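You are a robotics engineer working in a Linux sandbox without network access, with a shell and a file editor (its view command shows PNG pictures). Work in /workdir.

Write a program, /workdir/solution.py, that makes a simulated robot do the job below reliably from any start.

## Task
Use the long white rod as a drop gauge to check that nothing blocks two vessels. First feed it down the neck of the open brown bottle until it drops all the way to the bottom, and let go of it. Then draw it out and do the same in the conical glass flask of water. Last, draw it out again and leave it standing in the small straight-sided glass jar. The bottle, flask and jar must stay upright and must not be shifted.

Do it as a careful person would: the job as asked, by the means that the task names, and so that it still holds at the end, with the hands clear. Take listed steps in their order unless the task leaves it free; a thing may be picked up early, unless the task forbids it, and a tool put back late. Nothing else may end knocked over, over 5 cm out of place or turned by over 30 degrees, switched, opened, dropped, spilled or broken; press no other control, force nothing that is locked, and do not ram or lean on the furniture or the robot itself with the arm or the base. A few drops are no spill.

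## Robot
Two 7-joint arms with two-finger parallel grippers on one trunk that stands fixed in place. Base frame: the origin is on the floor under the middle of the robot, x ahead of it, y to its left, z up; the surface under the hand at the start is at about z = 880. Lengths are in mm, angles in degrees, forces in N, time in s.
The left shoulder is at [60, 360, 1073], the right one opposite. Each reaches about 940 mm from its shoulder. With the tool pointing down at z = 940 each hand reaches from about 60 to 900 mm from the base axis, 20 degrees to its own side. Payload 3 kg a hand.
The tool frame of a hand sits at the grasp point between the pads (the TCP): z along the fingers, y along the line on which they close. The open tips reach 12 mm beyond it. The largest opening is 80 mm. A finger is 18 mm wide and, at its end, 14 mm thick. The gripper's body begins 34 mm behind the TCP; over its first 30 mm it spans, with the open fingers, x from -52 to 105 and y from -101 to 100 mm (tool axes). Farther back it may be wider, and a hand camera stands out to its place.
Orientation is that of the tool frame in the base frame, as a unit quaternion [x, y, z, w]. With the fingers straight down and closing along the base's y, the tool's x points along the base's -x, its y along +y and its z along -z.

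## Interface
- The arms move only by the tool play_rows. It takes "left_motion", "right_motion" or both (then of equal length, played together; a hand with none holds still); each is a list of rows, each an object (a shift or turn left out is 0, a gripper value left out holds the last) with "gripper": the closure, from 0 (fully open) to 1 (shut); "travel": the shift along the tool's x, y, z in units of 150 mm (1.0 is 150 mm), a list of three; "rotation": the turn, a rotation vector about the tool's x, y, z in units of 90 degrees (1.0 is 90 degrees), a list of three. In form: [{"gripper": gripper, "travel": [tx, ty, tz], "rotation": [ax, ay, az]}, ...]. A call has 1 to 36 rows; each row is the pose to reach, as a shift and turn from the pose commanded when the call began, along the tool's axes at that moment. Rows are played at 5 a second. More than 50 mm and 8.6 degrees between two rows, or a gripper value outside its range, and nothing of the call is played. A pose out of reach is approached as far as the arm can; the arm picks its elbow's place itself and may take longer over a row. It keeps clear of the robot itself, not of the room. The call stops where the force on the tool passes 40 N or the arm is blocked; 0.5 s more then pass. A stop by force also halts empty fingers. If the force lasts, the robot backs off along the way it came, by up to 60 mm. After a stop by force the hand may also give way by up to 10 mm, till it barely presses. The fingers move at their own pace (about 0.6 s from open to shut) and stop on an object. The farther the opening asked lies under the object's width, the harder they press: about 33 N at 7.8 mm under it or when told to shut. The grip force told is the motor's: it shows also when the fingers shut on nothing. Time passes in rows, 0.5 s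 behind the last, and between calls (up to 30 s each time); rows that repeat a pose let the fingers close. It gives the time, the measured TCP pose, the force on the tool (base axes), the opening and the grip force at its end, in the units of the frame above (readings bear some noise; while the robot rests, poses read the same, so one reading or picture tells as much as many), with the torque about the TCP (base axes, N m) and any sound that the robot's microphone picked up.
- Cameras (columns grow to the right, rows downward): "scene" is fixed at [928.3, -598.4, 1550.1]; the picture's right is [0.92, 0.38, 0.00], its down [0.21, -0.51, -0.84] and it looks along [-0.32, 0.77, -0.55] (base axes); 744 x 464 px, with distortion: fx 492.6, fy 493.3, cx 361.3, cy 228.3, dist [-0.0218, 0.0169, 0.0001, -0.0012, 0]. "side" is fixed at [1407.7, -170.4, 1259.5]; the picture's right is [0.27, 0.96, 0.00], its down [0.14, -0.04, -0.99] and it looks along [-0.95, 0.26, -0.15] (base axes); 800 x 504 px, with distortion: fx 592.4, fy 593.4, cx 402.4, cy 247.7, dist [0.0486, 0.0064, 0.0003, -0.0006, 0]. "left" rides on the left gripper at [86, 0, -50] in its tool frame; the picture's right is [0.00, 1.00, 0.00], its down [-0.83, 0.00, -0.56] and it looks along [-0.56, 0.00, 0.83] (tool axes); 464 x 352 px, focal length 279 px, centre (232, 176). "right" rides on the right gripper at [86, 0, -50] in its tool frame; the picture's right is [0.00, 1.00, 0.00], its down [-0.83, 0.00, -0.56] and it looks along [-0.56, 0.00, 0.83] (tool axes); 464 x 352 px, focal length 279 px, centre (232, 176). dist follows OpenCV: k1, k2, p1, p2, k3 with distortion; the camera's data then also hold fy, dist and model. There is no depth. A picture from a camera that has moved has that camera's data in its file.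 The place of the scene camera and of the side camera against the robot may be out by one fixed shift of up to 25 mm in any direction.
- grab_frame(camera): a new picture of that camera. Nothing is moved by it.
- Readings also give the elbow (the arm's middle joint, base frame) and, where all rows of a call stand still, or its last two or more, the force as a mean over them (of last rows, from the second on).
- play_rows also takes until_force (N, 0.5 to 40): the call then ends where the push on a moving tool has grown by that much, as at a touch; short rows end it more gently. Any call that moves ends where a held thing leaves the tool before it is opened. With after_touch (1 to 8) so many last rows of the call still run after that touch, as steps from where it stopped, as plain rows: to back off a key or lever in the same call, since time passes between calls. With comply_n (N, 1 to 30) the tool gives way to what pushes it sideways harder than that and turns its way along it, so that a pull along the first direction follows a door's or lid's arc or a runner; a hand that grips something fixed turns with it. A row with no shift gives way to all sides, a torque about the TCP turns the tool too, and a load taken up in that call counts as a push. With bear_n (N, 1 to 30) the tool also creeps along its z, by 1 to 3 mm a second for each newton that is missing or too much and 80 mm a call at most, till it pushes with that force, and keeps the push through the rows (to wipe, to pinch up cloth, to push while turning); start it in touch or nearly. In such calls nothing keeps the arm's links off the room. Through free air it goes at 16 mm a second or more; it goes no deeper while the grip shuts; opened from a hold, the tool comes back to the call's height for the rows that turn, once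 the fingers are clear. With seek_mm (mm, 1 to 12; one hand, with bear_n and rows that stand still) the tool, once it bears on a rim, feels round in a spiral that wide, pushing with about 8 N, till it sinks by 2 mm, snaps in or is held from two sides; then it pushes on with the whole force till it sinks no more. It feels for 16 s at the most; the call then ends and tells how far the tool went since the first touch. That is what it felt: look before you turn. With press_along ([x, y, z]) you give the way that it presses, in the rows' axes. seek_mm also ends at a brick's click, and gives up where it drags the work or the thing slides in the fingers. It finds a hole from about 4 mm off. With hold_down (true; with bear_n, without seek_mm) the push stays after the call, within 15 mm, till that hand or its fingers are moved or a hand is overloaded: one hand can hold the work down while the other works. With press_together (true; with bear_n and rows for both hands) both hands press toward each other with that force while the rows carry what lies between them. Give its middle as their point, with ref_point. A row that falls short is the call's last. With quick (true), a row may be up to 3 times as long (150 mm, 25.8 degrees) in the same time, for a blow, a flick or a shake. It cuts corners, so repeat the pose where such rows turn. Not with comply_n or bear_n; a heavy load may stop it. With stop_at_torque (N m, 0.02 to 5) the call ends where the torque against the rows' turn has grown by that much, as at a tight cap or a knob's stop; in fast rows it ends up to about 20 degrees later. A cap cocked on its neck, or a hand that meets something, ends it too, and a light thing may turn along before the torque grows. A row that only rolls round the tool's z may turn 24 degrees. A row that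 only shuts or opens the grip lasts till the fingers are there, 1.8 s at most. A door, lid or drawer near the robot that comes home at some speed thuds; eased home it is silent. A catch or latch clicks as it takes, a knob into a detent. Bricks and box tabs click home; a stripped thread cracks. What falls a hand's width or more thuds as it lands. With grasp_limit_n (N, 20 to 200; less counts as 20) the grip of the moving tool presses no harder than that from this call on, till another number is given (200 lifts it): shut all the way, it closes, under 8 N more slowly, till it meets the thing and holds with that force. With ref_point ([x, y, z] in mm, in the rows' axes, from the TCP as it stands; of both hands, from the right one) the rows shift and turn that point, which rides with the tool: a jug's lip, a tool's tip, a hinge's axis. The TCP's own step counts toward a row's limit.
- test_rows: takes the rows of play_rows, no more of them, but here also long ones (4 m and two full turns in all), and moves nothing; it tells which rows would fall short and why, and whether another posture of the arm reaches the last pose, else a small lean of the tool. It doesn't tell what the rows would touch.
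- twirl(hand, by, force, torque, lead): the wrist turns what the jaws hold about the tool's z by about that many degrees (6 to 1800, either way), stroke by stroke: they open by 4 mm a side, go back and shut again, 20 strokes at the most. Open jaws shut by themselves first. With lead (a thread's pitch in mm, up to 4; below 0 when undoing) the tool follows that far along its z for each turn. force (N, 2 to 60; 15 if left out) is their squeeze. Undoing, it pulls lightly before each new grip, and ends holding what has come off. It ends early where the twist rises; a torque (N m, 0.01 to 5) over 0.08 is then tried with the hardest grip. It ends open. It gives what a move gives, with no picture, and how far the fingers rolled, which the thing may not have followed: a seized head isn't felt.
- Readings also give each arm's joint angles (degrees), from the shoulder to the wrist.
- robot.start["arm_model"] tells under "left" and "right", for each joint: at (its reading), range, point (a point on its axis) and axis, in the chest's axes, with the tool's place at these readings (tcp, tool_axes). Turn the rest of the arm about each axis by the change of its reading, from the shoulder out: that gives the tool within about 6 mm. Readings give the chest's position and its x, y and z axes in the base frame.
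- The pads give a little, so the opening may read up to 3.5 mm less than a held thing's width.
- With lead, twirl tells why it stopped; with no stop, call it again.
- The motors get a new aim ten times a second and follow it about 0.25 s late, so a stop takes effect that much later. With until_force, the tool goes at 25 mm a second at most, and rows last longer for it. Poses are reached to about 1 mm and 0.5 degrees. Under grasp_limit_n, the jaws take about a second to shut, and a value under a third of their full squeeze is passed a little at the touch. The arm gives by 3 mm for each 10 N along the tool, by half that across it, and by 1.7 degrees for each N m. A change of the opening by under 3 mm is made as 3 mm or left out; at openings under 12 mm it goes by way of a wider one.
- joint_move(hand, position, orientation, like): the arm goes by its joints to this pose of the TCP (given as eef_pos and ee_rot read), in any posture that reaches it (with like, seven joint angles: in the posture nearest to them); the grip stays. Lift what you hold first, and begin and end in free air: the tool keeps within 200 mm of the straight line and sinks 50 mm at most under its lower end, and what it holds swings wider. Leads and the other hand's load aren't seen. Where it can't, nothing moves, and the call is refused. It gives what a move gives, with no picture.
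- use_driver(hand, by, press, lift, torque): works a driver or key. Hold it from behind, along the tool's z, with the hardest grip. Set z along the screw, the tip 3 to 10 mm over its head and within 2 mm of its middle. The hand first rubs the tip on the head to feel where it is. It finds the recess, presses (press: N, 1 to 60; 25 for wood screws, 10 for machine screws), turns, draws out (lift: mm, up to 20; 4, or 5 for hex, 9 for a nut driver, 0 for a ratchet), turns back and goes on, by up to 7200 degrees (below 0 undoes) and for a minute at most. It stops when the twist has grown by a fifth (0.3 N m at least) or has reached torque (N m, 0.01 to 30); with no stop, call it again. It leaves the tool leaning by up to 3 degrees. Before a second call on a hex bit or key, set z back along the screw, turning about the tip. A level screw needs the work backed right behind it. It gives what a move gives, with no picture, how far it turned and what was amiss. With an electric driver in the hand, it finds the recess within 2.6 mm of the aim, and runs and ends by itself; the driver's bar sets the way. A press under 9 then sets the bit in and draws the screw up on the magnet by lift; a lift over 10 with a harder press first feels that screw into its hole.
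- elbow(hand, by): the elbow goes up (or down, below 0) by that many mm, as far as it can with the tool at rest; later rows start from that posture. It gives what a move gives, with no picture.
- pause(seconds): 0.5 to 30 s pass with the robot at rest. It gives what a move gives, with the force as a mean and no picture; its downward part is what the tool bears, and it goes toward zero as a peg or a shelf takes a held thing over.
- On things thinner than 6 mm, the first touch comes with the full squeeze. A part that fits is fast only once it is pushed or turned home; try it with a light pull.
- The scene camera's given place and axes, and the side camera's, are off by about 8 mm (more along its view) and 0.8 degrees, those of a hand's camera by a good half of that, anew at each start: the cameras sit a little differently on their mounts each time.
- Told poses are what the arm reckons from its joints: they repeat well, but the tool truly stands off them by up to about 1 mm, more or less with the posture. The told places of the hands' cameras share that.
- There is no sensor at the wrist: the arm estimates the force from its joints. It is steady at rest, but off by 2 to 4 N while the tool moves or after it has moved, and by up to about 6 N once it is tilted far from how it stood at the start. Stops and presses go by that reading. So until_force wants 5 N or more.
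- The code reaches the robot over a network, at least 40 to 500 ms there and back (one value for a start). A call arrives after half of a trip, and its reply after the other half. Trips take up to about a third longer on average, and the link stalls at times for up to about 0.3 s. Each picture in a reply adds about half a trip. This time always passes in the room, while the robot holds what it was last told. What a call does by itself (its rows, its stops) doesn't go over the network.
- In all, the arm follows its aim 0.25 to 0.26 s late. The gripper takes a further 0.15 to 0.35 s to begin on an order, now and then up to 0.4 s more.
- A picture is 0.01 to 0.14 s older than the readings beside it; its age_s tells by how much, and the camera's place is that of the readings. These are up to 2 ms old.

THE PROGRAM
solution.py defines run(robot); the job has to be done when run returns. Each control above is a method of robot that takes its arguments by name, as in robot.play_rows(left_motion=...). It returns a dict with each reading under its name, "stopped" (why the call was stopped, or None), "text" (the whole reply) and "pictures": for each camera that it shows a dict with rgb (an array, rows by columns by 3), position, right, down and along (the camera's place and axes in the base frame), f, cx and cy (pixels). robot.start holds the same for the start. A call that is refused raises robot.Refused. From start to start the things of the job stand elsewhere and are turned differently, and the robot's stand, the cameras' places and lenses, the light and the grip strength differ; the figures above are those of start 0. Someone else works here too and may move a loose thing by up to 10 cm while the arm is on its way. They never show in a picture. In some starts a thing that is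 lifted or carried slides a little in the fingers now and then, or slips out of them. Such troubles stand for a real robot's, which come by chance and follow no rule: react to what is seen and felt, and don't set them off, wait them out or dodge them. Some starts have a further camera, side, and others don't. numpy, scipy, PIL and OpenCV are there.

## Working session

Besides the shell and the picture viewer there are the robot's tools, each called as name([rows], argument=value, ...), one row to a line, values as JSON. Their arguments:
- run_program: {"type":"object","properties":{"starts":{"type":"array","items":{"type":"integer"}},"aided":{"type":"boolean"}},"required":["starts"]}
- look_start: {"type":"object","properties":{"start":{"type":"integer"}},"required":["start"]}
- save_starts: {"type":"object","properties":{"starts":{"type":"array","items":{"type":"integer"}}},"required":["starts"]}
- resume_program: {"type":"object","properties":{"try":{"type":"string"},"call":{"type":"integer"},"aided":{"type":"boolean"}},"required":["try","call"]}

Start 0 reads:
clock: 0.0
left_eef_pos: [563.9, 315.0, 1239.6]
left_ee_rot: [0.0, 1.0, 0.0, 0.0]
left_force: [0.0, 0.0, 0.0]
left_wrist_torque: [0.0, 0.0, 0.0]
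left_opening: 79.9
left_gripper_force: 0.1
left_joint angles: [3.2, -9.7, 1.7, 104.7, 0.3, 84.9, 4.8]
left_elbow: [88.0, 356.0, 1398.0]
right_eef_pos: [585.5, -237.7, 1262.7]
right_ee_rot: [0.001, 1.0, 0.0, 0.0]
right_force: [0.0, 0.0, 0.0]
right_wrist_torque: [0.0, 0.0, 0.0]
right_opening: 79.9
right_gripper_force: 0.0
right_joint angles: [7.1, -2.9, 5.8, 93.7, 0.3, 89.2, 13.0]
right_elbow: [123.9, -343.9, 1393.0]
chest position: [-0.1, -0.2, 1073.0]
chest axes: [[1.0, -0.0002, 0.0], [0.0002, 1.0, 0.0], [0.0, 0.0, 1.0]]
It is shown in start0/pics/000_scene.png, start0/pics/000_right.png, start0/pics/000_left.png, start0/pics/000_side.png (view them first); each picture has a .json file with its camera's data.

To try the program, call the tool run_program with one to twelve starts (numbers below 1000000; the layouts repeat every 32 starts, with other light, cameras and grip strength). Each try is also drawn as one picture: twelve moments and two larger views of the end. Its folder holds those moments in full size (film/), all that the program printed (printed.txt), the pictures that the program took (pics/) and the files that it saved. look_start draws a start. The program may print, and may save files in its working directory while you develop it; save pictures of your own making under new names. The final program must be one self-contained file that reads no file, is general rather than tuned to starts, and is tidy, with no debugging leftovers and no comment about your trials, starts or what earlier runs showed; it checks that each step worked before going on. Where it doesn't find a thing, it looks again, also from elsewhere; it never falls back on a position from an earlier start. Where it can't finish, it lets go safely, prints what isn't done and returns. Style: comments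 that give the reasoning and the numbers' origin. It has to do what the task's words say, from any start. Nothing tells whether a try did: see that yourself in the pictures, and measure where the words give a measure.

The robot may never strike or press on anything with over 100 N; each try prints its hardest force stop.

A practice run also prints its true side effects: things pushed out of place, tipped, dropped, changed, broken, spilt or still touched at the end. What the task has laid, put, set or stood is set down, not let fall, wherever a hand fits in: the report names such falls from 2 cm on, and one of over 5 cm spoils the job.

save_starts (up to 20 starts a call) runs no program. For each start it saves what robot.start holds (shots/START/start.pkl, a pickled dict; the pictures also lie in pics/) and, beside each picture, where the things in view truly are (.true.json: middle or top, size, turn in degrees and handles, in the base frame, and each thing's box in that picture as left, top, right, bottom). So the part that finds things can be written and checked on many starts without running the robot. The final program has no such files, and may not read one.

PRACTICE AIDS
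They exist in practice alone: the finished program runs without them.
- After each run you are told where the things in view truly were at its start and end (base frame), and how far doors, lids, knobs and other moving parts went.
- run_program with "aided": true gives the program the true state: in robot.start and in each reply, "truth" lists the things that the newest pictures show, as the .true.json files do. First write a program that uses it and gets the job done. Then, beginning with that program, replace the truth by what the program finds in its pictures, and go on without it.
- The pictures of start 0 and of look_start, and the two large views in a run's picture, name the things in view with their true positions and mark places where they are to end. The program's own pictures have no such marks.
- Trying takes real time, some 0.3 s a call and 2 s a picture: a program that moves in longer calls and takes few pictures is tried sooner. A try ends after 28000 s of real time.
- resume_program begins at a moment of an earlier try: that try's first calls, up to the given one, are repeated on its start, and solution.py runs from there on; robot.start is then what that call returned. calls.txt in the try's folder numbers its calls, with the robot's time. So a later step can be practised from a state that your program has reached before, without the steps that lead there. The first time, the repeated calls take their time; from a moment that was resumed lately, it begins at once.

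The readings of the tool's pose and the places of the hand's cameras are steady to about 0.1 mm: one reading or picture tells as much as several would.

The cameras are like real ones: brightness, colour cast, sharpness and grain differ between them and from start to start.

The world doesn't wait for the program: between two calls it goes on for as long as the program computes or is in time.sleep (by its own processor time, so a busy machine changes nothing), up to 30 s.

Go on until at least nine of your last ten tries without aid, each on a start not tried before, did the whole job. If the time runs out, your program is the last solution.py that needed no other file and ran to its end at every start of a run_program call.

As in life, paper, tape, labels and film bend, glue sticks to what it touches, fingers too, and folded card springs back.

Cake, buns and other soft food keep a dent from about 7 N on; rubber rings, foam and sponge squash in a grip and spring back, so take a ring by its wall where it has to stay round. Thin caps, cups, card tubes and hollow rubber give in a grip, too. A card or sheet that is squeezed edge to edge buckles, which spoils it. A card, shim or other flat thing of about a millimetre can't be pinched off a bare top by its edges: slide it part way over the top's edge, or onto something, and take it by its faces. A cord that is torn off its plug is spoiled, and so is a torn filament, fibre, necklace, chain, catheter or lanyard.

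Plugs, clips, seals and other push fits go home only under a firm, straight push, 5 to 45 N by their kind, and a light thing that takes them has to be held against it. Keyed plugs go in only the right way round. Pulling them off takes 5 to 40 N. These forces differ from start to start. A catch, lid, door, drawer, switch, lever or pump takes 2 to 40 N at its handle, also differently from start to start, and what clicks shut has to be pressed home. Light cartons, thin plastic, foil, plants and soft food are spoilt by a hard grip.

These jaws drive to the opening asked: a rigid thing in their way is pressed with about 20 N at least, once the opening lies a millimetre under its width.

```bash
cd /workdir; ls -laR . | head -50; for f in start0/pics/*.json; do echo $f; cat $f; echo; done; nproc; free -g; python3 -c "import cv2, numpy, scipy; print(cv2.__version__, numpy.__version__, scipy.__version__)"; pip list 2>/dev/null
```

```text
.:
total 16
drwxr-xr-x  4 agent agent 4096 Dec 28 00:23 .
drwxr-xr-x 22 root  root  4096 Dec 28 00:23 ..
drwxr-xr-x  2 agent agent 4096 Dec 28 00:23 pics
drwxr-xr-x  3 agent agent 4096 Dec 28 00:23 start0

./pics:
total 8
drwxr-xr-x 2 agent agent 4096 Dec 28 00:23 .
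drwxr-xr-x 4 agent agent 4096 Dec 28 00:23 ..

./start0:
total 12
drwxr-xr-x 3 agent agent 4096 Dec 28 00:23 .
drwxr-xr-x 4 agent agent 4096 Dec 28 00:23 ..
drwxr-xr-x 2 agent agent 4096 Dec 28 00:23 pics

./start0/pics:
total 1448
drwxr-xr-x 2 agent agent   4096 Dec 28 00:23 .
drwxr-xr-x 3 agent agent   4096 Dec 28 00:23 ..
-rw-r--r-- 1 agent agent    194 Jan  1  1970 000_left.json
-rw-r--r-- 1 agent agent 253093 Jan  1  1970 000_left.png
-rw-r--r-- 1 agent agent    190 Jan  1  1970 000_right.json
-rw-r--r-- 1 agent agent 197895 Jan  1  1970 000_right.png
-rw-r--r-- 1 agent agent    274 Jan  1  1970 000_scene.json
-rw-r--r-- 1 agent agent 425749 Jan  1  1970 000_scene.png
-rw-r--r-- 1 agent agent    274 Jan  1  1970 000_side.json
-rw-r--r-- 1 agent agent 576774 Jan  1  1970 000_side.png
start0/pics/000_left.json
{"position": [478.1, 314.4, 1290.3], "right": [0.0007, 1.0, 0.0001], "down": [0.8271, -0.0007, 0.5622], "along": [0.5622, -0.0002, -0.8271], "f": 278.9, "cx": 232.0, "cy": 176.0, "age_s": 0.047}
start0/pics/000_right.json
{"position": [499.9, -237.3, 1314.3], "right": [0.0013, 1.0, 0.0009], "down": [0.827, -0.0016, 0.5622], "along": [0.5622, -0.0, -0.827], "f": 278.9, "cx": 232.0, "cy": 176.0, "age_s": 0.041}
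start0/pics/000_scene.json
{"position": [928.3, -598.4, 1550.1], "right": [0.9239, 0.3827, 0.0], "down": [0.2102, -0.5075, -0.8356], "along": [-0.3198, 0.772, -0.5493], "f": 492.6, "cx": 361.3, "cy": 228.3, "fy": 493.3, "dist": [-0.0218, 0.0169, 0.0001, -0.0012, 0], "model": "radial", "age_s": 0.082}
start0/pics/000_side.json
{"position": [1407.7, -170.4, 1259.5], "right": [0.2668, 0.9638, 0.0], "down": [0.1437, -0.0398, -0.9888], "along": [-0.953, 0.2638, -0.1491], "f": 592.4, "cx": 402.4, "cy": 247.7, "fy": 593.4, "dist": [0.0486, 0.0064, 0.0003, -0.0006, 0], "model": "radial", "age_s": 0.049}
2
               total        used        free      shared  buff/cache   available
Mem:               3           0           3           0           0           3
Swap:              0           0           0
4.12.0 2.3.5 1.16.1
```

View /workdir/start0/pics/000_scene.png

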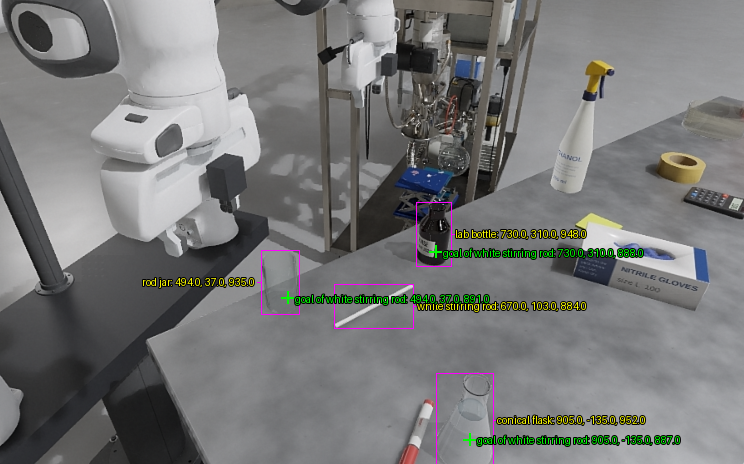

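View /workdir/start0/pics/000_side.png

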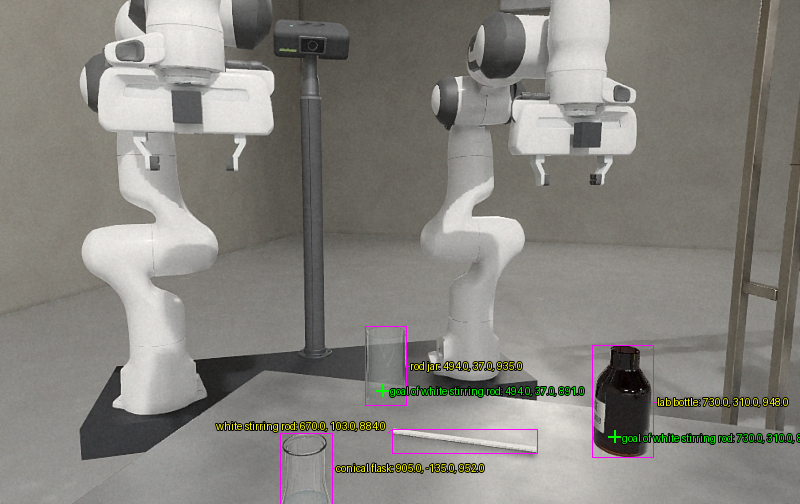

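View /workdir/start0/pics/000_left.png

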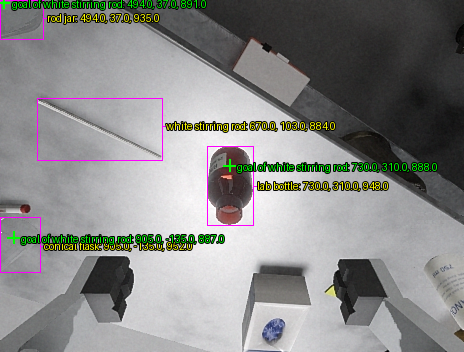

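View /workdir/start0/pics/000_right.png

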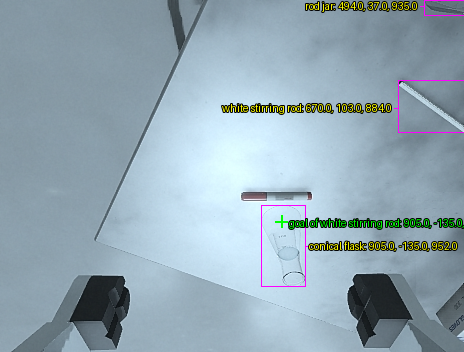

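save_starts(starts=[0,1,2,3,4,5,6,7,8,9,10,11,12,13,14,15,16,17,18,19])

```text
shots/0: start.pkl, pics/000_scene.true.json, pics/000_right.true.json, pics/000_left.true.json, pics/000_side.true.json
shots/1: start.pkl, pics/000_scene.true.json, pics/000_right.true.json, pics/000_left.true.json, pics/000_side.true.json
shots/2: start.pkl, pics/000_scene.true.json, pics/000_right.true.json, pics/000_left.true.json, pics/000_side.true.json
shots/3: start.pkl, pics/000_scene.true.json, pics/000_right.true.json, pics/000_left.true.json, pics/000_side.true.json
shots/4: start.pkl, pics/000_scene.true.json, pics/000_right.true.json, pics/000_left.true.json, pics/000_side.true.json
shots/5: start.pkl, pics/000_scene.true.json, pics/000_right.true.json, pics/000_left.true.json, pics/000_side.true.json
shots/6: start.pkl, pics/000_scene.true.json, pics/000_right.true.json, pics/000_left.true.json, pics/000_side.true.json
shots/7: start.pkl, pics/000_scene.true.json, pics/000_right.true.json, pics/000_left.true.json, pics/000_side.true.json
shots/8: start.pkl, pics/000_scene.true.json, pics/000_right.true.json, pics/000_left.true.json, pics/000_side.true.json
shots/9: start.pkl, pics/000_scene.true.json, pics/000_right.true.json, pics/000_left.true.json, pics/000_side.true.json
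shots/10: start.pkl, pics/000_scene.true.json, pics/000_right.true.json, pics/000_left.true.json, pics/000_side.true.json
shots/11: start.pkl, pics/000_scene.true.json, pics/000_right.true.json, pics/000_left.true.json, pics/000_side.true.json
shots/12: start.pkl, pics/000_scene.true.json, pics/000_right.true.json, pics/000_left.true.json, pics/000_side.true.json
shots/13: start.pkl, pics/000_scene.true.json, pics/000_right.true.json, pics/000_left.true.json, pics/000_side.true.json
shots/14: start.pkl, pics/000_scene.true.json, pics/000_right.true.json, pics/000_left.true.json, pics/000_side.true.json
shots/15: start.pkl, pics/000_scene.true.json, pics/000_right.true.json, pics/000_left.true.json, pics/000_side.true.json
shots/16: start.pkl, pics/000_scene.true.json, pics/000_right.true.json, pics/000_left.true.json, pics/000_side.true.json
shots/17: start.pkl, pics/000_scene.true.json, pics/000_right.true.json, pics/000_left.true.json, pics/000_side.true.json
shots/18: start.pkl, pics/000_scene.true.json, pics/000_right.true.json, pics/000_left.true.json, pics/000_side.true.json
shots/19: start.pkl, pics/000_scene.true.json, pics/000_right.true.json, pics/000_left.true.json, pics/000_side.true.json
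```

```bash
cd /workdir; ls shots/0 shots/0/pics; cat shots/0/pics/*.true.json; python3 -c "
import pickle
d=pickle.load(open('shots/0/start.pkl','rb'))
for k,v in d.items():
    if k=='pictures':
        for c,p in v.items(): print(c,{a:(b if a!='rgb' else b.shape) for a,b in p.items()})
    else: print(k,repr(v))
"
```

```text
shots/0:
pics
start.pkl

shots/0/pics:
000_left.json
000_left.png
000_left.true.json
000_right.json
000_right.png
000_right.true.json
000_scene.json
000_scene.png
000_scene.true.json
000_side.json
000_side.png
000_side.true.json
{"time_s": 0.0, "things": [{"name": "white stirring rod", "centre": [670.0, 103.0, 884.0], "size": [8.0, 8.0, 200.0], "yaw": -30.0, "tilt": 90, "foot_top_z": [880.0, 888.0], "box": [37, 98, 162, 160]}, {"name": "lab bottle", "centre": [730.0, 310.0, 948.0], "size": [70.0, 70.0, 136.0], "yaw": -31.0, "tilt": 0, "foot_top_z": [880.0, 1016.0], "box": [207, 146, 253, 225]}, {"name": "conical flask", "centre": [905.0, -135.0, 952.0], "size": [84.0, 84.0, 145.0], "yaw": 97.0, "tilt": 0, "foot_top_z": [880.0, 1025.0], "box": [0, 217, 40, 272]}, {"name": "rod jar", "centre": [494.0, 37.0, 935.0], "size": [66.0, 66.0, 110.0], "yaw": 158.0, "tilt": 0, "foot_top_z": [880.0, 990.0], "box": [0, 0, 43, 39]}]}{"time_s": 0.0, "things": [{"name": "white stirring rod", "centre": [670.0, 103.0, 884.0], "size": [8.0, 8.0, 200.0], "yaw": -30.0, "tilt": 90, "foot_top_z": [880.0, 888.0], "box": [398, 80, 464, 132]}, {"name": "lab bottle", "centre": [730.0, 310.0, 948.0], "size": [70.0, 70.0, 136.0], "yaw": -31.0, "tilt": 0, "foot_top_z": [880.0, 1016.0]}, {"name": "conical flask", "centre": [905.0, -135.0, 952.0], "size": [84.0, 84.0, 145.0], "yaw": 97.0, "tilt": 0, "foot_top_z": [880.0, 1025.0], "box": [261, 205, 305, 286]}, {"name": "rod jar",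 "centre": [494.0, 37.0, 935.0], "size": [66.0, 66.0, 110.0], "yaw": 158.0, "tilt": 0, "foot_top_z": [880.0, 990.0], "box": [424, 0, 464, 15]}]}{"time_s": 0.0, "things": [{"name": "white stirring rod", "centre": [670.0, 103.0, 884.0], "size": [8.0, 8.0, 200.0], "yaw": -30.0, "tilt": 90, "foot_top_z": [880.0, 888.0], "box": [334, 284, 413, 328]}, {"name": "lab bottle", "centre": [730.0, 310.0, 948.0], "size": [70.0, 70.0, 136.0], "yaw": -31.0, "tilt": 0, "foot_top_z": [880.0, 1016.0], "box": [416, 202, 451, 266]}, {"name": "conical flask", "centre": [905.0, -135.0, 952.0], "size": [84.0, 84.0, 145.0], "yaw": 97.0, "tilt": 0, "foot_top_z": [880.0, 1025.0], "box": [436, 373, 493, 468]}, {"name": "rod jar", "centre": [494.0, 37.0, 935.0], "size": [66.0, 66.0, 110.0], "yaw": 158.0, "tilt": 0, "foot_top_z": [880.0, 990.0], "box": [261, 250, 299, 314]}]}{"time_s": 0.0, "things": [{"name": "white stirring rod", "centre": [670.0, 103.0, 884.0], "size": [8.0, 8.0, 200.0], "yaw": -30.0, "tilt": 90, "foot_top_z": [880.0, 888.0], "box": [392, 429, 537, 453]}, {"name": "lab bottle", "centre": [730.0, 310.0, 948.0], "size": [70.0, 70.0, 136.0], "yaw": -31.0, "tilt": 0, "foot_top_z": [880.0, 1016.0], "box": [592, 345, 653, 457]}, {"name": "conical flask", "centre": [905.0, -135.0, 952.0], "size": [84.0, 84.0, 145.0], "yaw": 97.0, "tilt": 0, "foot_top_z": [880.0, 1025.0], "box": [280, 433, 332, 507]}, {"name": "rod jar", "centre": [494.0, 37.0, 935.0], "size": [66.0, 66.0, 110.0], "yaw": 158.0, "tilt": 0, "foot_top_z": [880.0, 990.0], "box": [365, 326, 406, 405]}]}stopped None
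text 'clock: 0.0\nleft_eef_pos: [563.9, 315.0, 1239.6]\nleft_ee_rot: [0.0, 1.0, 0.0, 0.0]\nleft_force: [0.0, 0.0, 0.0]\nleft_wrist_torque: [0.0, 0.0, 0.0]\nleft_opening: 79.9\nleft_gripper_force: 0.1\nleft_joint angles: [3.2, -9.7, 1.7, 104.7, 0.3, 84.9, 4.8]\nleft_elbow: [88.0, 356.0, 1398.0]\nright_eef_pos: [585.5, -237.7, 1262.7]\nright_ee_rot: [0.001, 1.0, 0.0, 0.0]\nright_force: [0.0, 0.0, 0.0]\nright_wrist_torque: [0.0, 0.0, 0.0]\nright_opening: 79.9\nright_gripper_force: 0.0\nright_joint angles: [7.1, -2.9, 5.8, 93.7, 0.3, 89.2, 13.0]\nright_elbow: [123.9, -343.9, 1393.0]\nchest position: [-0.1, -0.2, 1073.0]\nchest axes: [[1.0, -0.0002, 0.0], [0.0002, 1.0, 0.0], [0.0, 0.0, 1.0]]'
clock 0.0
left_eef_pos [563.9, 315.0, 1239.6]
left_ee_rot [0.0, 1.0, 0.0, 0.0]
left_force [0.0, 0.0, 0.0]
left_wrist_torque [0.0, 0.0, 0.0]
left_opening 79.9
left_gripper_force 0.1
left_joint angles [3.2, -9.7, 1.7, 104.7, 0.3, 84.9, 4.8]
left_elbow [88.0, 356.0, 1398.0]
right_eef_pos [585.5, -237.7, 1262.7]
right_ee_rot [0.001, 1.0, 0.0, 0.0]
right_force [0.0, 0.0, 0.0]
right_wrist_torque [0.0, 0.0, 0.0]
right_opening 79.9
right_gripper_force 0.0
right_joint angles [7.1, -2.9, 5.8, 93.7, 0.3, 89.2, 13.0]
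right_elbow [123.9, -343.9, 1393.0]
chest position [-0.1, -0.2, 1073.0]
chest axes [[1.0, -0.0002, 0.0], [0.0002, 1.0, 0.0], [0.0, 0.0, 1.0]]
scene {'position': array([ 928.3, -598.4, 1550.1]), 'right': array([0.9239, 0.3827, 0.    ]), 'down': array([ 0.2102, -0.5075, -0.8356]), 'along': array([-0.3198,  0.772 , -0.5493]), 'f': 492.6, 'cx': 361.3, 'cy': 228.3, 'fy': 493.3, 'dist': array([-0.0218,  0.0169,  0.0001, -0.0012,  0.    ]), 'model': 'radial', 'age_s': 0.082, 'rgb': (464, 744, 3)}
right {'position': array([ 499.9, -237.3, 1314.3]), 'right': array([1.3e-03, 1.0e+00, 9.0e-04]), 'down': array([ 0.827 , -0.0016,  0.5622]), 'along': array([ 0.5622, -0.    , -0.827 ]), 'f': 278.9, 'cx': 232.0, 'cy': 176.0, 'age_s': 0.041, 'rgb': (352, 464, 3)}
left {'position': array([ 478.1,  314.4, 1290.3]), 'right': array([7.e-04, 1.e+00, 1.e-04]), 'down': array([ 8.271e-01, -7.000e-04,  5.622e-01]), 'along': array([ 5.622e-01, -2.000e-04, -8.271e-01]), 'f': 278.9, 'cx': 232.0, 'cy': 176.0, 'age_s': 0.047, 'rgb': (352, 464, 3)}
side {'position': array([1407.7, -170.4, 1259.5]), 'right': array([0.2668, 0.9638, 0.    ]), 'down': array([ 0.1437, -0.0398, -0.9888]), 'along': array([-0.953 ,  0.2638, -0.1491]), 'f': 592.4, 'cx': 402.4, 'cy': 247.7, 'fy': 593.4, 'dist': array([ 0.0486,  0.0064,  0.0003, -0.0006,  0.    ]), 'model': 'radial', 'age_s': 0.049, 'rgb': (504, 800, 3)}
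arm_model {'left': {'at': [3.22, -9.7, 1.7, 104.74, 0.28, 84.95, 4.84], 'range': [[-164.0, 164.0], [-99.0, 99.0], [-164.0, 164.0], [6.0, 174.0], [-164.0, 164.0], [-33.0, 179.0], [-209.0, 119.0]], 'point': [[60.0, 360.0, 0.0], [60.0, 360.0, 0.0], [6.8, 363.0, 311.5], [87.9, 356.0, 325.4], [476.2, 322.5, 373.8], [476.2, 322.5, 373.8], [563.9, 315.0, 266.8]], 'axis': [[0.0, 0.0, -1.0], [0.0561, 0.9984, 0.0], [0.1682, -0.0095, -0.9857], [0.0853, 0.9963, 0.005], [-0.9925, 0.0846, 0.088], [0.0849, 0.9964, 0.0], [-0.0001, 0.0, 1.0]], 'slides': [False, False, False, False, False, False, False], 'tcp': [563.9, 315.0, 166.8], 'tool_axes': [[-1.0, 0.0005, -0.0001], [0.0005, 1.0, 0.0], [0.0001, 0.0, -1.0]]}, 'right': {'at': [7.05, -2.91, 5.84, 93.69, 0.32, 89.21, 12.95], 'range': [[-164.0, 164.0], [-99.0, 99.0], [-164.0, 164.0], [6.0, 174.0], [-164.0, 164.0], [-33.0, 179.0], [-209.0, 119.0]], 'point': [[60.0, -360.0, 0.0], [60.0, -360.0, 0.0], [44.1, -362.0, 315.6], [124.4, -343.6, 319.8], [499.7, -257.3, 396.9], [499.7, -257.3, 396.9], [585.5, -237.6, 289.9]], 'axis': [[0.0, 0.0, 1.0], [-0.1228, 0.9924, 0.0], [-0.0503, -0.0062, 0.9987], [-0.223, 0.9748, -0.0052], [0.9747, 0.2229, -0.0139], [-0.223, 0.9748, 0.0004], [-0.0001, 0.0004, -1.0]], 'slides': [False, False, False, False, False, False, False], 'tcp': [585.5, -237.6, 189.9], 'tool_axes': [[-1.0, 0.0012, 0.0001], [0.0012, 1.0, 0.0004], [-0.0001, 0.0004, -1.0]]}}
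```

save_starts(starts=[20,21,22,23,24,25,26,27,28,29,30,31,32,33,34,35,36,37,38,39])

```text
shots/20: start.pkl, pics/000_scene.true.json, pics/000_right.true.json, pics/000_left.true.json, pics/000_side.true.json
shots/21: start.pkl, pics/000_scene.true.json, pics/000_right.true.json, pics/000_left.true.json, pics/000_side.true.json
shots/22: start.pkl, pics/000_scene.true.json, pics/000_right.true.json, pics/000_left.true.json, pics/000_side.true.json
shots/23: start.pkl, pics/000_scene.true.json, pics/000_right.true.json, pics/000_left.true.json, pics/000_side.true.json
shots/24: start.pkl, pics/000_scene.true.json, pics/000_right.true.json, pics/000_left.true.json, pics/000_side.true.json
shots/25: start.pkl, pics/000_scene.true.json, pics/000_right.true.json, pics/000_left.true.json, pics/000_side.true.json
shots/26: start.pkl, pics/000_scene.true.json, pics/000_right.true.json, pics/000_left.true.json, pics/000_side.true.json
shots/27: start.pkl, pics/000_scene.true.json, pics/000_right.true.json, pics/000_left.true.json, pics/000_side.true.json
shots/28: start.pkl, pics/000_scene.true.json, pics/000_right.true.json, pics/000_left.true.json, pics/000_side.true.json
shots/29: start.pkl, pics/000_scene.true.json, pics/000_right.true.json, pics/000_left.true.json, pics/000_side.true.json
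shots/30: start.pkl, pics/000_scene.true.json, pics/000_right.true.json, pics/000_left.true.json, pics/000_side.true.json
shots/31: start.pkl, pics/000_scene.true.json, pics/000_right.true.json, pics/000_left.true.json, pics/000_side.true.json
shots/32: start.pkl, pics/000_scene.true.json, pics/000_right.true.json, pics/000_left.true.json, pics/000_side.true.json
shots/33: start.pkl, pics/000_scene.true.json, pics/000_right.true.json, pics/000_left.true.json, pics/000_side.true.json
shots/34: start.pkl, pics/000_scene.true.json, pics/000_right.true.json, pics/000_left.true.json, pics/000_side.true.json
shots/35: start.pkl, pics/000_scene.true.json, pics/000_right.true.json, pics/000_left.true.json, pics/000_side.true.json
shots/36: start.pkl, pics/000_scene.true.json, pics/000_right.true.json, pics/000_left.true.json, pics/000_side.true.json
shots/37: start.pkl, pics/000_scene.true.json, pics/000_right.true.json, pics/000_left.true.json, pics/000_side.true.json
shots/38: start.pkl, pics/000_scene.true.json, pics/000_right.true.json, pics/000_left.true.json, pics/000_side.true.json
shots/39: start.pkl, pics/000_scene.true.json, pics/000_right.true.json, pics/000_left.true.json, pics/000_side.true.json
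```

```bash
cd /workdir; cat > dump.py <<'E'
import pickle,json,glob,numpy as np,sys
for s in range(40):
    try: d=pickle.load(open(f'shots/{s}/start.pkl','rb'))
    except: continue
    T={}
    for f in glob.glob(f'shots/{s}/pics/*.true.json'):
        for t in json.load(open(f))['things']: T[t['name']]=t
    print(s,list(d['pictures']),d['left_eef_pos'],d['right_eef_pos'],d['chest position'], d['pictures']['scene']['position'])
    for n,t in T.items(): print('    ',n,t['centre'],t['size'],t['yaw'],t['tilt'],t['foot_top_z'])
E
python3 dump.py
```

```text
0 ['scene', 'right', 'left', 'side'] [563.9, 315.0, 1239.6] [585.5, -237.7, 1262.7] [-0.1, -0.2, 1073.0] [ 928.3 -598.4 1550.1]
     white stirring rod [670.0, 103.0, 884.0] [8.0, 8.0, 200.0] -30.0 90 [880.0, 888.0]
     lab bottle [730.0, 310.0, 948.0] [70.0, 70.0, 136.0] -31.0 0 [880.0, 1016.0]
     conical flask [905.0, -135.0, 952.0] [84.0, 84.0, 145.0] 97.0 0 [880.0, 1025.0]
     rod jar [494.0, 37.0, 935.0] [66.0, 66.0, 110.0] 158.0 0 [880.0, 990.0]
1 ['scene', 'right', 'left', 'side'] [590.6, 331.6, 1249.3] [476.6, -95.4, 1291.9] [-0.1, -0.2, 1072.8] [1056.   159.8 1778.8]
     white stirring rod [620.0, 103.0, 884.0] [8.0, 8.0, 200.0] -30.0 90 [880.0, 888.0]
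     lab bottle [880.0, 259.0, 948.0] [70.0, 70.0, 136.0] -120.0 0 [880.0, 1016.0]
     conical flask [780.0, -4.0, 952.0] [84.0, 84.0, 145.0] 40.0 0 [880.0, 1025.0]
     rod jar [510.0, 34.0, 935.0] [66.0, 66.0, 110.0] 91.0 0 [880.0, 990.0]
2 ['scene', 'right', 'left', 'side'] [537.3, 375.2, 1269.2] [474.9, -100.8, 1247.3] [0.0, -0.0, 1072.9] [1279.6  -96.6 1533.5]
     white stirring rod [620.0, 53.0, 884.0] [8.0, 8.0, 200.0] -30.0 90 [880.0, 888.0]
     lab bottle [813.0, 258.0, 948.0] [70.0, 70.0, 136.0] -167.0 0 [880.0, 1016.0]
     conical flask [640.0, 221.0, 952.0] [84.0, 84.0, 145.0] -38.0 0 [880.0, 1025.0]
     rod jar [657.0, -191.0, 935.0] [66.0, 66.0, 110.0] 61.0 0 [880.0, 990.0]
3 ['scene', 'right', 'left', 'side'] [452.5, 175.0, 1346.0] [487.2, -208.8, 1298.5] [0.0, -0.1, 1073.1] [1047.8 -293.2 1744.6]
     white stirring rod [620.0, 53.0, 884.0] [8.0, 8.0, 200.0] -30.0 90 [880.0, 888.0]
     lab bottle [886.0, 270.0, 948.0] [70.0, 70.0, 136.0] -45.0 0 [880.0, 1016.0]
     conical flask [868.0, -6.0, 952.0] [84.0, 84.0, 145.0] 8.0 0 [880.0, 1025.0]
     rod jar [669.0, -200.0, 935.0] [66.0, 66.0, 110.0] 177.0 0 [880.0, 990.0]
4 ['scene', 'right', 'left', 'side'] [437.1, 210.9, 1307.4] [555.2, -282.1, 1290.6] [0.1, -0.1, 1072.8] [ 593.6  727.7 1550.7]
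     white stirring rod [570.0, 53.0, 884.0] [8.0, 8.0, 200.0] -30.0 90 [880.0, 888.0]
     lab bottle [655.0, 232.0, 948.0] [70.0, 70.0, 136.0] -16.0 0 [880.0, 1016.0]
     conical flask [810.0, -104.0, 952.0] [84.0, 84.0, 145.0] -2.0 0 [880.0, 1025.0]
     rod jar [398.0, -221.0, 935.0] [66.0, 66.0, 110.0] 163.0 0 [880.0, 990.0]
     marker pen [734.0, -203.0, 889.0] [135.0, 20.0, 18.0] -90.0 0 [880.0, 898.0]
5 ['scene', 'right', 'left', 'side'] [535.2, 178.4, 1273.6] [580.7, -257.2, 1321.8] [0.0, 0.0, 1073.0] [ 316.5 -653.8 1595.1]
     white stirring rod [620.0, 3.0, 884.0] [8.0, 8.0, 200.0] -30.0 90 [880.0, 888.0]
     lab bottle [740.0, 182.0, 948.0] [70.0, 70.0, 136.0] 131.0 0 [880.0, 1016.0]
     conical flask [802.0, -126.0, 952.0] [84.0, 84.0, 145.0] -97.0 0 [880.0, 1025.0]
     rod jar [417.0, -186.0, 935.0] [66.0, 66.0, 110.0] -162.0 0 [880.0, 990.0]
6 ['scene', 'right', 'left', 'side'] [456.5, 163.8, 1313.4] [538.3, -260.6, 1294.9] [-0.1, -0.1, 1073.0] [1001.5  447.7 1571.7]
     white stirring rod [620.0, 3.0, 884.0] [8.0, 8.0, 200.0] -30.0 90 [880.0, 888.0]
     lab bottle [874.0, 34.0, 948.0] [70.0, 70.0, 136.0] 85.0 0 [880.0, 1016.0]
     conical flask [778.0, 160.0, 952.0] [84.0, 84.0, 145.0] 120.0 0 [880.0, 1025.0]
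     rod jar [811.0, -83.0, 935.0] [66.0, 66.0, 110.0] 17.0 0 [880.0, 990.0]
7 ['scene', 'right', 'left', 'side'] [533.3, 176.5, 1271.1] [536.6, -217.2, 1264.6] [-0.3, 0.0, 1073.0] [ 821.   454.5 1694. ]
     white stirring rod [620.0, 53.0, 884.0] [8.0, 8.0, 200.0] -30.0 90 [880.0, 888.0]
     lab bottle [717.0, 233.0, 948.0] [70.0, 70.0, 136.0] 165.0 0 [880.0, 1016.0]
     conical flask [695.0, -212.0, 952.0] [84.0, 84.0, 145.0] 1.0 0 [880.0, 1025.0]
     rod jar [592.0, -261.0, 935.0] [66.0, 66.0, 110.0] 9.0 0 [880.0, 990.0]
8 ['scene', 'right', 'left', 'side'] [479.8, 296.2, 1316.9] [545.8, -138.8, 1295.9] [0.0, -0.1, 1073.0] [1038.2 -442.  1663. ]
     white stirring rod [620.0, 53.0, 884.0] [8.0, 8.0, 200.0] -30.0 90 [880.0, 888.0]
     lab bottle [768.0, 248.0, 948.0] [70.0, 70.0, 136.0] 171.0 0 [880.0, 1016.0]
     conical flask [927.0, 99.0, 952.0] [84.0, 84.0, 145.0] 30.0 0 [880.0, 1025.0]
     rod jar [709.0, -201.0, 935.0] [66.0, 66.0, 110.0] -112.0 0 [880.0, 990.0]
9 ['scene', 'right', 'left', 'side'] [595.2, 360.4, 1243.7] [561.5, -204.2, 1306.0] [0.0, 0.1, 1073.0] [1165.9  517.5 1514.8]
     white stirring rod [670.0, 53.0, 884.0] [8.0, 8.0, 200.0] -30.0 90 [880.0, 888.0]
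     lab bottle [896.0, -59.0, 948.0] [70.0, 70.0, 136.0] 169.0 0 [880.0, 1016.0]
     conical flask [799.0, 246.0, 952.0] [84.0, 84.0, 145.0] 61.0 0 [880.0, 1025.0]
     rod jar [558.0, -78.0, 935.0] [66.0, 66.0, 110.0] -94.0 0 [880.0, 990.0]
10 ['scene', 'right', 'left', 'side'] [576.0, 173.7, 1306.0] [432.1, -220.0, 1332.1] [-0.0, -0.0, 1072.9] [ 841.3 -632.1 1563.6]
     white stirring rod [620.0, 53.0, 884.0] [8.0, 8.0, 200.0] -30.0 90 [880.0, 888.0]
     lab bottle [886.0, -48.0, 948.0] [70.0, 70.0, 136.0] -7.0 0 [880.0, 1016.0]
     conical flask [755.0, 164.0, 952.0] [84.0, 84.0, 145.0] 16.0 0 [880.0, 1025.0]
     rod jar [684.0, -235.0, 935.0] [66.0, 66.0, 110.0] 138.0 0 [880.0, 990.0]
11 ['scene', 'right', 'left', 'side'] [573.8, 204.8, 1259.1] [527.5, -180.7, 1259.5] [-0.0, -0.0, 1073.2] [1055.  -335.4 1699.1]
     white stirring rod [670.0, 3.0, 884.0] [8.0, 8.0, 200.0] -30.0 90 [880.0, 888.0]
     lab bottle [709.0, 228.0, 948.0] [70.0, 70.0, 136.0] -180.0 0 [880.0, 1016.0]
     conical flask [877.0, -109.0, 952.0] [84.0, 84.0, 145.0] -126.0 0 [880.0, 1025.0]
     rod jar [707.0, -206.0, 935.0] [66.0, 66.0, 110.0] 0.0 0 [880.0, 990.0]
12 ['scene', 'right', 'left', 'side'] [526.2, 164.9, 1346.4] [505.3, -196.5, 1240.0] [0.0, 0.0, 1072.9] [1290.5  237.8 1586.5]
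     white stirring rod [570.0, 3.0, 884.0] [8.0, 8.0, 200.0] -30.0 90 [880.0, 888.0]
     lab bottle [941.0, 166.0, 948.0] [70.0, 70.0, 136.0] 131.0 0 [880.0, 1016.0]
     conical flask [735.0, -105.0, 952.0] [84.0, 84.0, 145.0] -8.0 0 [880.0, 1025.0]
     rod jar [470.0, -226.0, 935.0] [66.0, 66.0, 110.0] 175.0 0 [880.0, 990.0]
     marker pen [734.0, -253.0, 889.0] [135.0, 20.0, 18.0] -90.0 0 [880.0, 898.0]
13 ['scene', 'right', 'left', 'side'] [501.7, 172.7, 1255.8] [499.0, -184.8, 1325.4] [-0.0, 0.1, 1073.1] [1030.6  436.  1542.2]
     white stirring rod [620.0, 53.0, 884.0] [8.0, 8.0, 200.0] -30.0 90 [880.0, 888.0]
     lab bottle [713.0, 241.0, 948.0] [70.0, 70.0, 136.0] -38.0 0 [880.0, 1016.0]
     conical flask [604.0, -146.0, 952.0] [84.0, 84.0, 145.0] 180.0 0 [880.0, 1025.0]
     rod jar [493.0, -160.0, 935.0] [66.0, 66.0, 110.0] 123.0 0 [880.0, 990.0]
14 ['scene', 'right', 'left', 'side'] [498.6, 280.3, 1260.6] [460.5, -152.6, 1336.3] [0.0, 0.1, 1072.8] [ 688.9 -527.2 1560.5]
     white stirring rod [620.0, 103.0, 884.0] [8.0, 8.0, 200.0] -30.0 90 [880.0, 888.0]
     lab bottle [634.0, 355.0, 948.0] [70.0, 70.0, 136.0] -79.0 0 [880.0, 1016.0]
     conical flask [789.0, -10.0, 952.0] [84.0, 84.0, 145.0] -156.0 0 [880.0, 1025.0]
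     rod jar [509.0, -33.0, 935.0] [66.0, 66.0, 110.0] 64.0 0 [880.0, 990.0]
15 ['scene', 'right', 'left', 'side'] [484.1, 239.8, 1270.2] [532.0, -195.7, 1258.2] [0.0, 0.1, 1073.1] [1001.9  579.9 1614.1]
     white stirring rod [620.0, 53.0, 884.0] [8.0, 8.0, 200.0] -30.0 90 [880.0, 888.0]
     lab bottle [826.0, -54.0, 948.0] [70.0, 70.0, 136.0] 141.0 0 [880.0, 1016.0]
     conical flask [930.0, 74.0, 952.0] [84.0, 84.0, 145.0] 118.0 0 [880.0, 1025.0]
     rod jar [447.0, -85.0, 935.0] [66.0, 66.0, 110.0] 88.0 0 [880.0, 990.0]
     marker pen [784.0, -203.0, 889.0] [135.0, 20.0, 18.0] -90.0 0 [880.0, 898.0]
16 ['scene', 'right', 'left', 'side'] [494.3, 334.1, 1271.1] [465.8, -136.2, 1273.2] [0.1, 0.1, 1073.0] [1084.1 -469.1 1604.1]
     white stirring rod [620.0, 103.0, 884.0] [8.0, 8.0, 200.0] -30.0 90 [880.0, 888.0]
     lab bottle [794.0, 344.0, 948.0] [70.0, 70.0, 136.0] -80.0 0 [880.0, 1016.0]
     conical flask [849.0, 199.0, 952.0] [84.0, 84.0, 145.0] -161.0 0 [880.0, 1025.0]
     rod jar [573.0, -201.0, 935.0] [66.0, 66.0, 110.0] 128.0 0 [880.0, 990.0]
17 ['scene', 'right', 'left', 'side'] [471.3, 114.3, 1338.1] [492.2, -226.4, 1340.5] [0.1, 0.1, 1073.0] [ 960.1  419.3 1646.5]
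     white stirring rod [670.0, 3.0, 884.0] [8.0, 8.0, 200.0] -30.0 90 [880.0, 888.0]
     lab bottle [869.0, 53.0, 948.0] [70.0, 70.0, 136.0] 38.0 0 [880.0, 1016.0]
     conical flask [905.0, -106.0, 952.0] [84.0, 84.0, 145.0] -147.0 0 [880.0, 1025.0]
     rod jar [656.0, -230.0, 935.0] [66.0, 66.0, 110.0] 46.0 0 [880.0, 990.0]
18 ['scene', 'right', 'left', 'side'] [345.2, 434.5, 1237.9] [409.6, 13.2, 1337.8] [0.0, 0.0, 1072.9] [-136.2  613.3 1791.3]
     white stirring rod [365.0, 512.0, 884.0] [8.0, 8.0, 200.0] 15.0 90 [880.0, 888.0]
     lab bottle [614.0, 865.0, 948.0] [70.0, 70.0, 136.0] 34.0 0 [880.0, 1016.0]
     conical flask [687.0, 622.0, 952.0] [84.0, 84.0, 145.0] 2.0 0 [880.0, 1025.0]
     rod jar [308.0, 313.0, 935.0] [66.0, 66.0, 110.0] -49.0 0 [880.0, 990.0]
19 ['scene', 'right', 'left', 'side'] [500.3, 284.0, 1284.5] [620.5, -230.8, 1250.0] [-0.1, 0.0, 1073.0] [ 908.4  692.8 1618.4]
     white stirring rod [620.0, 53.0, 884.0] [8.0, 8.0, 200.0] -30.0 90 [880.0, 888.0]
     lab bottle [654.0, 299.0, 948.0] [70.0, 70.0, 136.0] 119.0 0 [880.0, 1016.0]
     conical flask [913.0, 15.0, 952.0] [84.0, 84.0, 145.0] -93.0 0 [880.0, 1025.0]
     rod jar [532.0, -270.0, 935.0] [66.0, 66.0, 110.0] -69.0 0 [880.0, 990.0]
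     marker pen [784.0, -203.0, 889.0] [135.0, 20.0, 18.0] -90.0 0 [880.0, 898.0]
20 ['scene', 'right', 'left', 'side'] [453.8, 173.3, 1266.3] [452.6, -174.2, 1322.0] [0.2, 0.0, 1073.0] [ 931.5  608.4 1592.3]
     white stirring rod [620.0, 53.0, 884.0] [8.0, 8.0, 200.0] -30.0 90 [880.0, 888.0]
     lab bottle [787.0, 306.0, 948.0] [70.0, 70.0, 136.0] 13.0 0 [880.0, 1016.0]
     conical flask [817.0, 50.0, 952.0] [84.0, 84.0, 145.0] 95.0 0 [880.0, 1025.0]
     rod jar [660.0, -321.0, 935.0] [66.0, 66.0, 110.0] 66.0 0 [880.0, 990.0]
21 ['scene', 'right', 'left', 'side'] [442.0, 199.9, 1302.1] [604.6, -163.9, 1246.6] [0.1, 0.0, 1072.8] [1024.2 -340.6 1746.1]
     white stirring rod [570.0, 53.0, 884.0] [8.0, 8.0, 200.0] -30.0 90 [880.0, 888.0]
     lab bottle [823.0, 114.0, 948.0] [70.0, 70.0, 136.0] 78.0 0 [880.0, 1016.0]
     conical flask [651.0, 249.0, 952.0] [84.0, 84.0, 145.0] -134.0 0 [880.0, 1025.0]
     rod jar [514.0, -257.0, 935.0] [66.0, 66.0, 110.0] 108.0 0 [880.0, 990.0]
     marker pen [734.0, -203.0, 889.0] [135.0, 20.0, 18.0] -90.0 0 [880.0, 898.0]
22 ['scene', 'right', 'left', 'side'] [610.3, 223.0, 1249.0] [536.2, -278.8, 1261.2] [0.2, -0.1, 1073.0] [1106.5  449.6 1521.4]
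     white stirring rod [620.0, 53.0, 884.0] [8.0, 8.0, 200.0] -30.0 90 [880.0, 888.0]
     lab bottle [877.0, 131.0, 948.0] [70.0, 70.0, 136.0] 19.0 0 [880.0, 1016.0]
     conical flask [776.0, 8.0, 952.0] [84.0, 84.0, 145.0] 96.0 0 [880.0, 1025.0]
     rod jar [703.0, -208.0, 935.0] [66.0, 66.0, 110.0] -28.0 0 [880.0, 990.0]
23 ['scene', 'right', 'left', 'side'] [489.5, 235.3, 1335.3] [544.5, -246.5, 1331.6] [0.1, 0.1, 1072.8] [1154.5  -34.1 1607.1]
     white stirring rod [570.0, 53.0, 884.0] [8.0, 8.0, 200.0] -30.0 90 [880.0, 888.0]
     lab bottle [714.0, 305.0, 948.0] [70.0, 70.0, 136.0] -33.0 0 [880.0, 1016.0]
     conical flask [638.0, -137.0, 952.0] [84.0, 84.0, 145.0] -154.0 0 [880.0, 1025.0]
     rod jar [502.0, -218.0, 935.0] [66.0, 66.0, 110.0] -95.0 0 [880.0, 990.0]
24 ['scene', 'right', 'left', 'side'] [512.6, 212.3, 1257.0] [546.1, -330.9, 1325.3] [-0.1, -0.1, 1073.2] [1037.8 -341.8 1602.4]
     white stirring rod [570.0, 3.0, 884.0] [8.0, 8.0, 200.0] -30.0 90 [880.0, 888.0]
     lab bottle [766.0, 9.0, 948.0] [70.0, 70.0, 136.0] 68.0 0 [880.0, 1016.0]
     conical flask [768.0, -113.0, 952.0] [84.0, 84.0, 145.0] 1.0 0 [880.0, 1025.0]
     rod jar [435.0, -126.0, 935.0] [66.0, 66.0, 110.0] 153.0 0 [880.0, 990.0]
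25 ['scene', 'right', 'left', 'side'] [625.7, 224.5, 1281.9] [501.9, -152.9, 1310.9] [0.0, -0.0, 1072.9] [ 892.1 -477.1 1631.1]
     white stirring rod [670.0, 3.0, 884.0] [8.0, 8.0, 200.0] -30.0 90 [880.0, 888.0]
     lab bottle [924.0, 99.0, 948.0] [70.0, 70.0, 136.0] 41.0 0 [880.0, 1016.0]
     conical flask [918.0, -53.0, 952.0] [84.0, 84.0, 145.0] 8.0 0 [880.0, 1025.0]
     rod jar [804.0, 11.0, 935.0] [66.0, 66.0, 110.0] -122.0 0 [880.0, 990.0]
26 ['scene', 'right', 'left', 'side'] [455.4, 166.1, 1342.6] [520.6, -236.1, 1287.7] [0.1, 0.1, 1073.0] [1080.   521.6 1550.2]
     white stirring rod [520.0, 53.0, 884.0] [8.0, 8.0, 200.0] -30.0 90 [880.0, 888.0]
     lab bottle [772.0, 291.0, 948.0] [70.0, 70.0, 136.0] 139.0 0 [880.0, 1016.0]
     conical flask [813.0, -76.0, 952.0] [84.0, 84.0, 145.0] 15.0 0 [880.0, 1025.0]
     rod jar [533.0, -293.0, 935.0] [66.0, 66.0, 110.0] 49.0 0 [880.0, 990.0]
     marker pen [684.0, -203.0, 889.0] [135.0, 20.0, 18.0] -90.0 0 [880.0, 898.0]
27 ['scene', 'right', 'left', 'side'] [441.7, 200.2, 1321.1] [465.7, -135.8, 1258.0] [0.2, 0.1, 1072.9] [1228.1  -26.  1718.2]
     white stirring rod [620.0, 53.0, 884.0] [8.0, 8.0, 200.0] -30.0 90 [880.0, 888.0]
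     lab bottle [866.0, 302.0, 948.0] [70.0, 70.0, 136.0] 86.0 0 [880.0, 1016.0]
     conical flask [857.0, 91.0, 952.0] [84.0, 84.0, 145.0] 10.0 0 [880.0, 1025.0]
     rod jar [662.0, -252.0, 935.0] [66.0, 66.0, 110.0] 150.0 0 [880.0, 990.0]
28 ['scene', 'right', 'left', 'side'] [532.6, 214.9, 1267.0] [482.2, -227.1, 1300.0] [-0.0, -0.0, 1073.1] [ 861.8 -579.6 1630.4]
     white stirring rod [570.0, 53.0, 884.0] [8.0, 8.0, 200.0] -30.0 90 [880.0, 888.0]
     lab bottle [697.0, 204.0, 948.0] [70.0, 70.0, 136.0] -64.0 0 [880.0, 1016.0]
     conical flask [825.0, -172.0, 952.0] [84.0, 84.0, 145.0] 54.0 0 [880.0, 1025.0]
     rod jar [450.0, -44.0, 935.0] [66.0, 66.0, 110.0] -64.0 0 [880.0, 990.0]
29 ['scene', 'right', 'left', 'side'] [585.5, 203.8, 1271.0] [428.7, -227.2, 1340.6] [0.0, -0.1, 1073.0] [ 815.6 -544.7 1571.1]
     white stirring rod [620.0, 103.0, 884.0] [8.0, 8.0, 200.0] -30.0 90 [880.0, 888.0]
     lab bottle [760.0, 94.0, 948.0] [70.0, 70.0, 136.0] 134.0 0 [880.0, 1016.0]
     conical flask [512.0, -78.0, 952.0] [84.0, 84.0, 145.0] -52.0 0 [880.0, 1025.0]
     rod jar [646.0, -111.0, 935.0] [66.0, 66.0, 110.0] 116.0 0 [880.0, 990.0]
30 ['scene', 'right', 'left', 'side'] [468.2, 126.2, 1335.3] [452.8, -250.9, 1237.8] [0.2, -0.0, 1072.9] [1097.1  231.1 1604.1]
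     white stirring rod [620.0, 53.0, 884.0] [8.0, 8.0, 200.0] -30.0 90 [880.0, 888.0]
     lab bottle [810.0, 76.0, 948.0] [70.0, 70.0, 136.0] -91.0 0 [880.0, 1016.0]
     conical flask [790.0, -70.0, 952.0] [84.0, 84.0, 145.0] 96.0 0 [880.0, 1025.0]
     rod jar [425.0, -189.0, 935.0] [66.0, 66.0, 110.0] -18.0 0 [880.0, 990.0]
31 ['scene', 'right', 'left', 'side'] [507.7, 302.3, 1251.5] [451.1, -178.4, 1342.6] [0.1, -0.2, 1073.1] [ 788.6 -433.6 1762.1]
     white stirring rod [620.0, 103.0, 884.0] [8.0, 8.0, 200.0] -30.0 90 [880.0, 888.0]
     lab bottle [591.0, 266.0, 948.0] [70.0, 70.0, 136.0] -81.0 0 [880.0, 1016.0]
     conical flask [881.0, -44.0, 952.0] [84.0, 84.0, 145.0] -71.0 0 [880.0, 1025.0]
     rod jar [495.0, -106.0, 935.0] [66.0, 66.0, 110.0] -98.0 0 [880.0, 990.0]
32 ['scene', 'right', 'left', 'side'] [492.7, 245.7, 1237.1] [476.2, -95.1, 1255.9] [-0.0, -0.1, 1073.0] [ 823.8  783.2 1590. ]
     white stirring rod [670.0, 103.0, 884.0] [8.0, 8.0, 200.0] -30.0 90 [880.0, 888.0]
     lab bottle [730.0, 310.0, 948.0] [70.0, 70.0, 136.0] -31.0 0 [880.0, 1016.0]
     conical flask [905.0, -135.0, 952.0] [84.0, 84.0, 145.0] 97.0 0 [880.0, 1025.0]
     rod jar [494.0, 37.0, 935.0] [66.0, 66.0, 110.0] 158.0 0 [880.0, 990.0]
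33 ['scene', 'right', 'left', 'side'] [531.8, 382.6, 1305.8] [518.3, -152.4, 1296.6] [0.0, -0.1, 1073.0] [ 992.7  407.1 1757.8]
     white stirring rod [620.0, 103.0, 884.0] [8.0, 8.0, 200.0] -30.0 90 [880.0, 888.0]
     lab bottle [880.0, 259.0, 948.0] [70.0, 70.0, 136.0] -120.0 0 [880.0, 1016.0]
     conical flask [780.0, -4.0, 952.0] [84.0, 84.0, 145.0] 40.0 0 [880.0, 1025.0]
     rod jar [510.0, 34.0, 935.0] [66.0, 66.0, 110.0] 91.0 0 [880.0, 990.0]
34 ['scene', 'right', 'left', 'side'] [467.4, 303.4, 1315.5] [474.1, -102.7, 1310.3] [0.0, -0.0, 1073.1] [ 696.5 -467.  1726.7]
     white stirring rod [620.0, 53.0, 884.0] [8.0, 8.0, 200.0] -30.0 90 [880.0, 888.0]
     lab bottle [813.0, 258.0, 948.0] [70.0, 70.0, 136.0] -167.0 0 [880.0, 1016.0]
     conical flask [640.0, 221.0, 952.0] [84.0, 84.0, 145.0] -38.0 0 [880.0, 1025.0]
     rod jar [657.0, -191.0, 935.0] [66.0, 66.0, 110.0] 61.0 0 [880.0, 990.0]
35 ['scene', 'right', 'left', 'side'] [545.1, 251.5, 1292.7] [519.3, -178.3, 1311.8] [-0.0, 0.0, 1073.0] [1248.2 -322.9 1533.6]
     white stirring rod [620.0, 53.0, 884.0] [8.0, 8.0, 200.0] -30.0 90 [880.0, 888.0]
     lab bottle [886.0, 270.0, 948.0] [70.0, 70.0, 136.0] -45.0 0 [880.0, 1016.0]
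     conical flask [868.0, -6.0, 952.0] [84.0, 84.0, 145.0] 8.0 0 [880.0, 1025.0]
     rod jar [669.0, -200.0, 935.0] [66.0, 66.0, 110.0] 177.0 0 [880.0, 990.0]
36 ['scene', 'right', 'left', 'side'] [596.2, 227.4, 1308.9] [444.7, -194.0, 1322.0] [-0.1, 0.0, 1073.0] [1093.7 -317.7 1649.4]
     white stirring rod [570.0, 53.0, 884.0] [8.0, 8.0, 200.0] -30.0 90 [880.0, 888.0]
     lab bottle [655.0, 232.0, 948.0] [70.0, 70.0, 136.0] -16.0 0 [880.0, 1016.0]
     conical flask [810.0, -104.0, 952.0] [84.0, 84.0, 145.0] -2.0 0 [880.0, 1025.0]
     rod jar [398.0, -221.0, 935.0] [66.0, 66.0, 110.0] 163.0 0 [880.0, 990.0]
37 ['scene', 'right', 'left', 'side'] [520.8, 205.1, 1242.0] [594.2, -257.3, 1248.9] [0.2, 0.1, 1073.1] [ 973.2  174.8 1769.4]
     white stirring rod [620.0, 3.0, 884.0] [8.0, 8.0, 200.0] -30.0 90 [880.0, 888.0]
     lab bottle [740.0, 182.0, 948.0] [70.0, 70.0, 136.0] 131.0 0 [880.0, 1016.0]
     conical flask [802.0, -126.0, 952.0] [84.0, 84.0, 145.0] -98.0 0 [880.0, 1025.0]
     rod jar [417.0, -186.0, 935.0] [66.0, 66.0, 110.0] -162.0 0 [880.0, 990.0]
     marker pen [784.0, -253.0, 889.0] [135.0, 20.0, 18.0] -90.0 0 [880.0, 898.0]
38 ['scene', 'right', 'left', 'side'] [547.4, 322.2, 1272.3] [604.3, -282.5, 1244.5] [-0.0, -0.2, 1073.0] [1073.6 -363.  1622.8]
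     white stirring rod [620.0, 3.0, 884.0] [8.0, 8.0, 200.0] -30.0 90 [880.0, 888.0]
     lab bottle [874.0, 34.0, 948.0] [70.0, 70.0, 136.0] 85.0 0 [880.0, 1016.0]
     conical flask [778.0, 160.0, 952.0] [84.0, 84.0, 145.0] 120.0 0 [880.0, 1025.0]
     rod jar [811.0, -83.0, 935.0] [66.0, 66.0, 110.0] 17.0 0 [880.0, 990.0]
     marker pen [784.0, -253.0, 889.0] [135.0, 20.0, 18.0] -90.0 0 [880.0, 898.0]
39 ['scene', 'right', 'left', 'side'] [502.7, 141.1, 1330.5] [451.3, -259.4, 1322.4] [-0.1, 0.1, 1073.1] [ 998.  -519.5 1522.6]
     white stirring rod [620.0, 53.0, 884.0] [8.0, 8.0, 200.0] -30.0 90 [880.0, 888.0]
     lab bottle [717.0, 233.0, 948.0] [70.0, 70.0, 136.0] 165.0 0 [880.0, 1016.0]
     conical flask [695.0, -212.0, 952.0] [84.0, 84.0, 145.0] 1.0 0 [880.0, 1025.0]
     rod jar [592.0, -261.0, 935.0] [66.0, 66.0, 110.0] 10.0 0 [880.0, 990.0]
```

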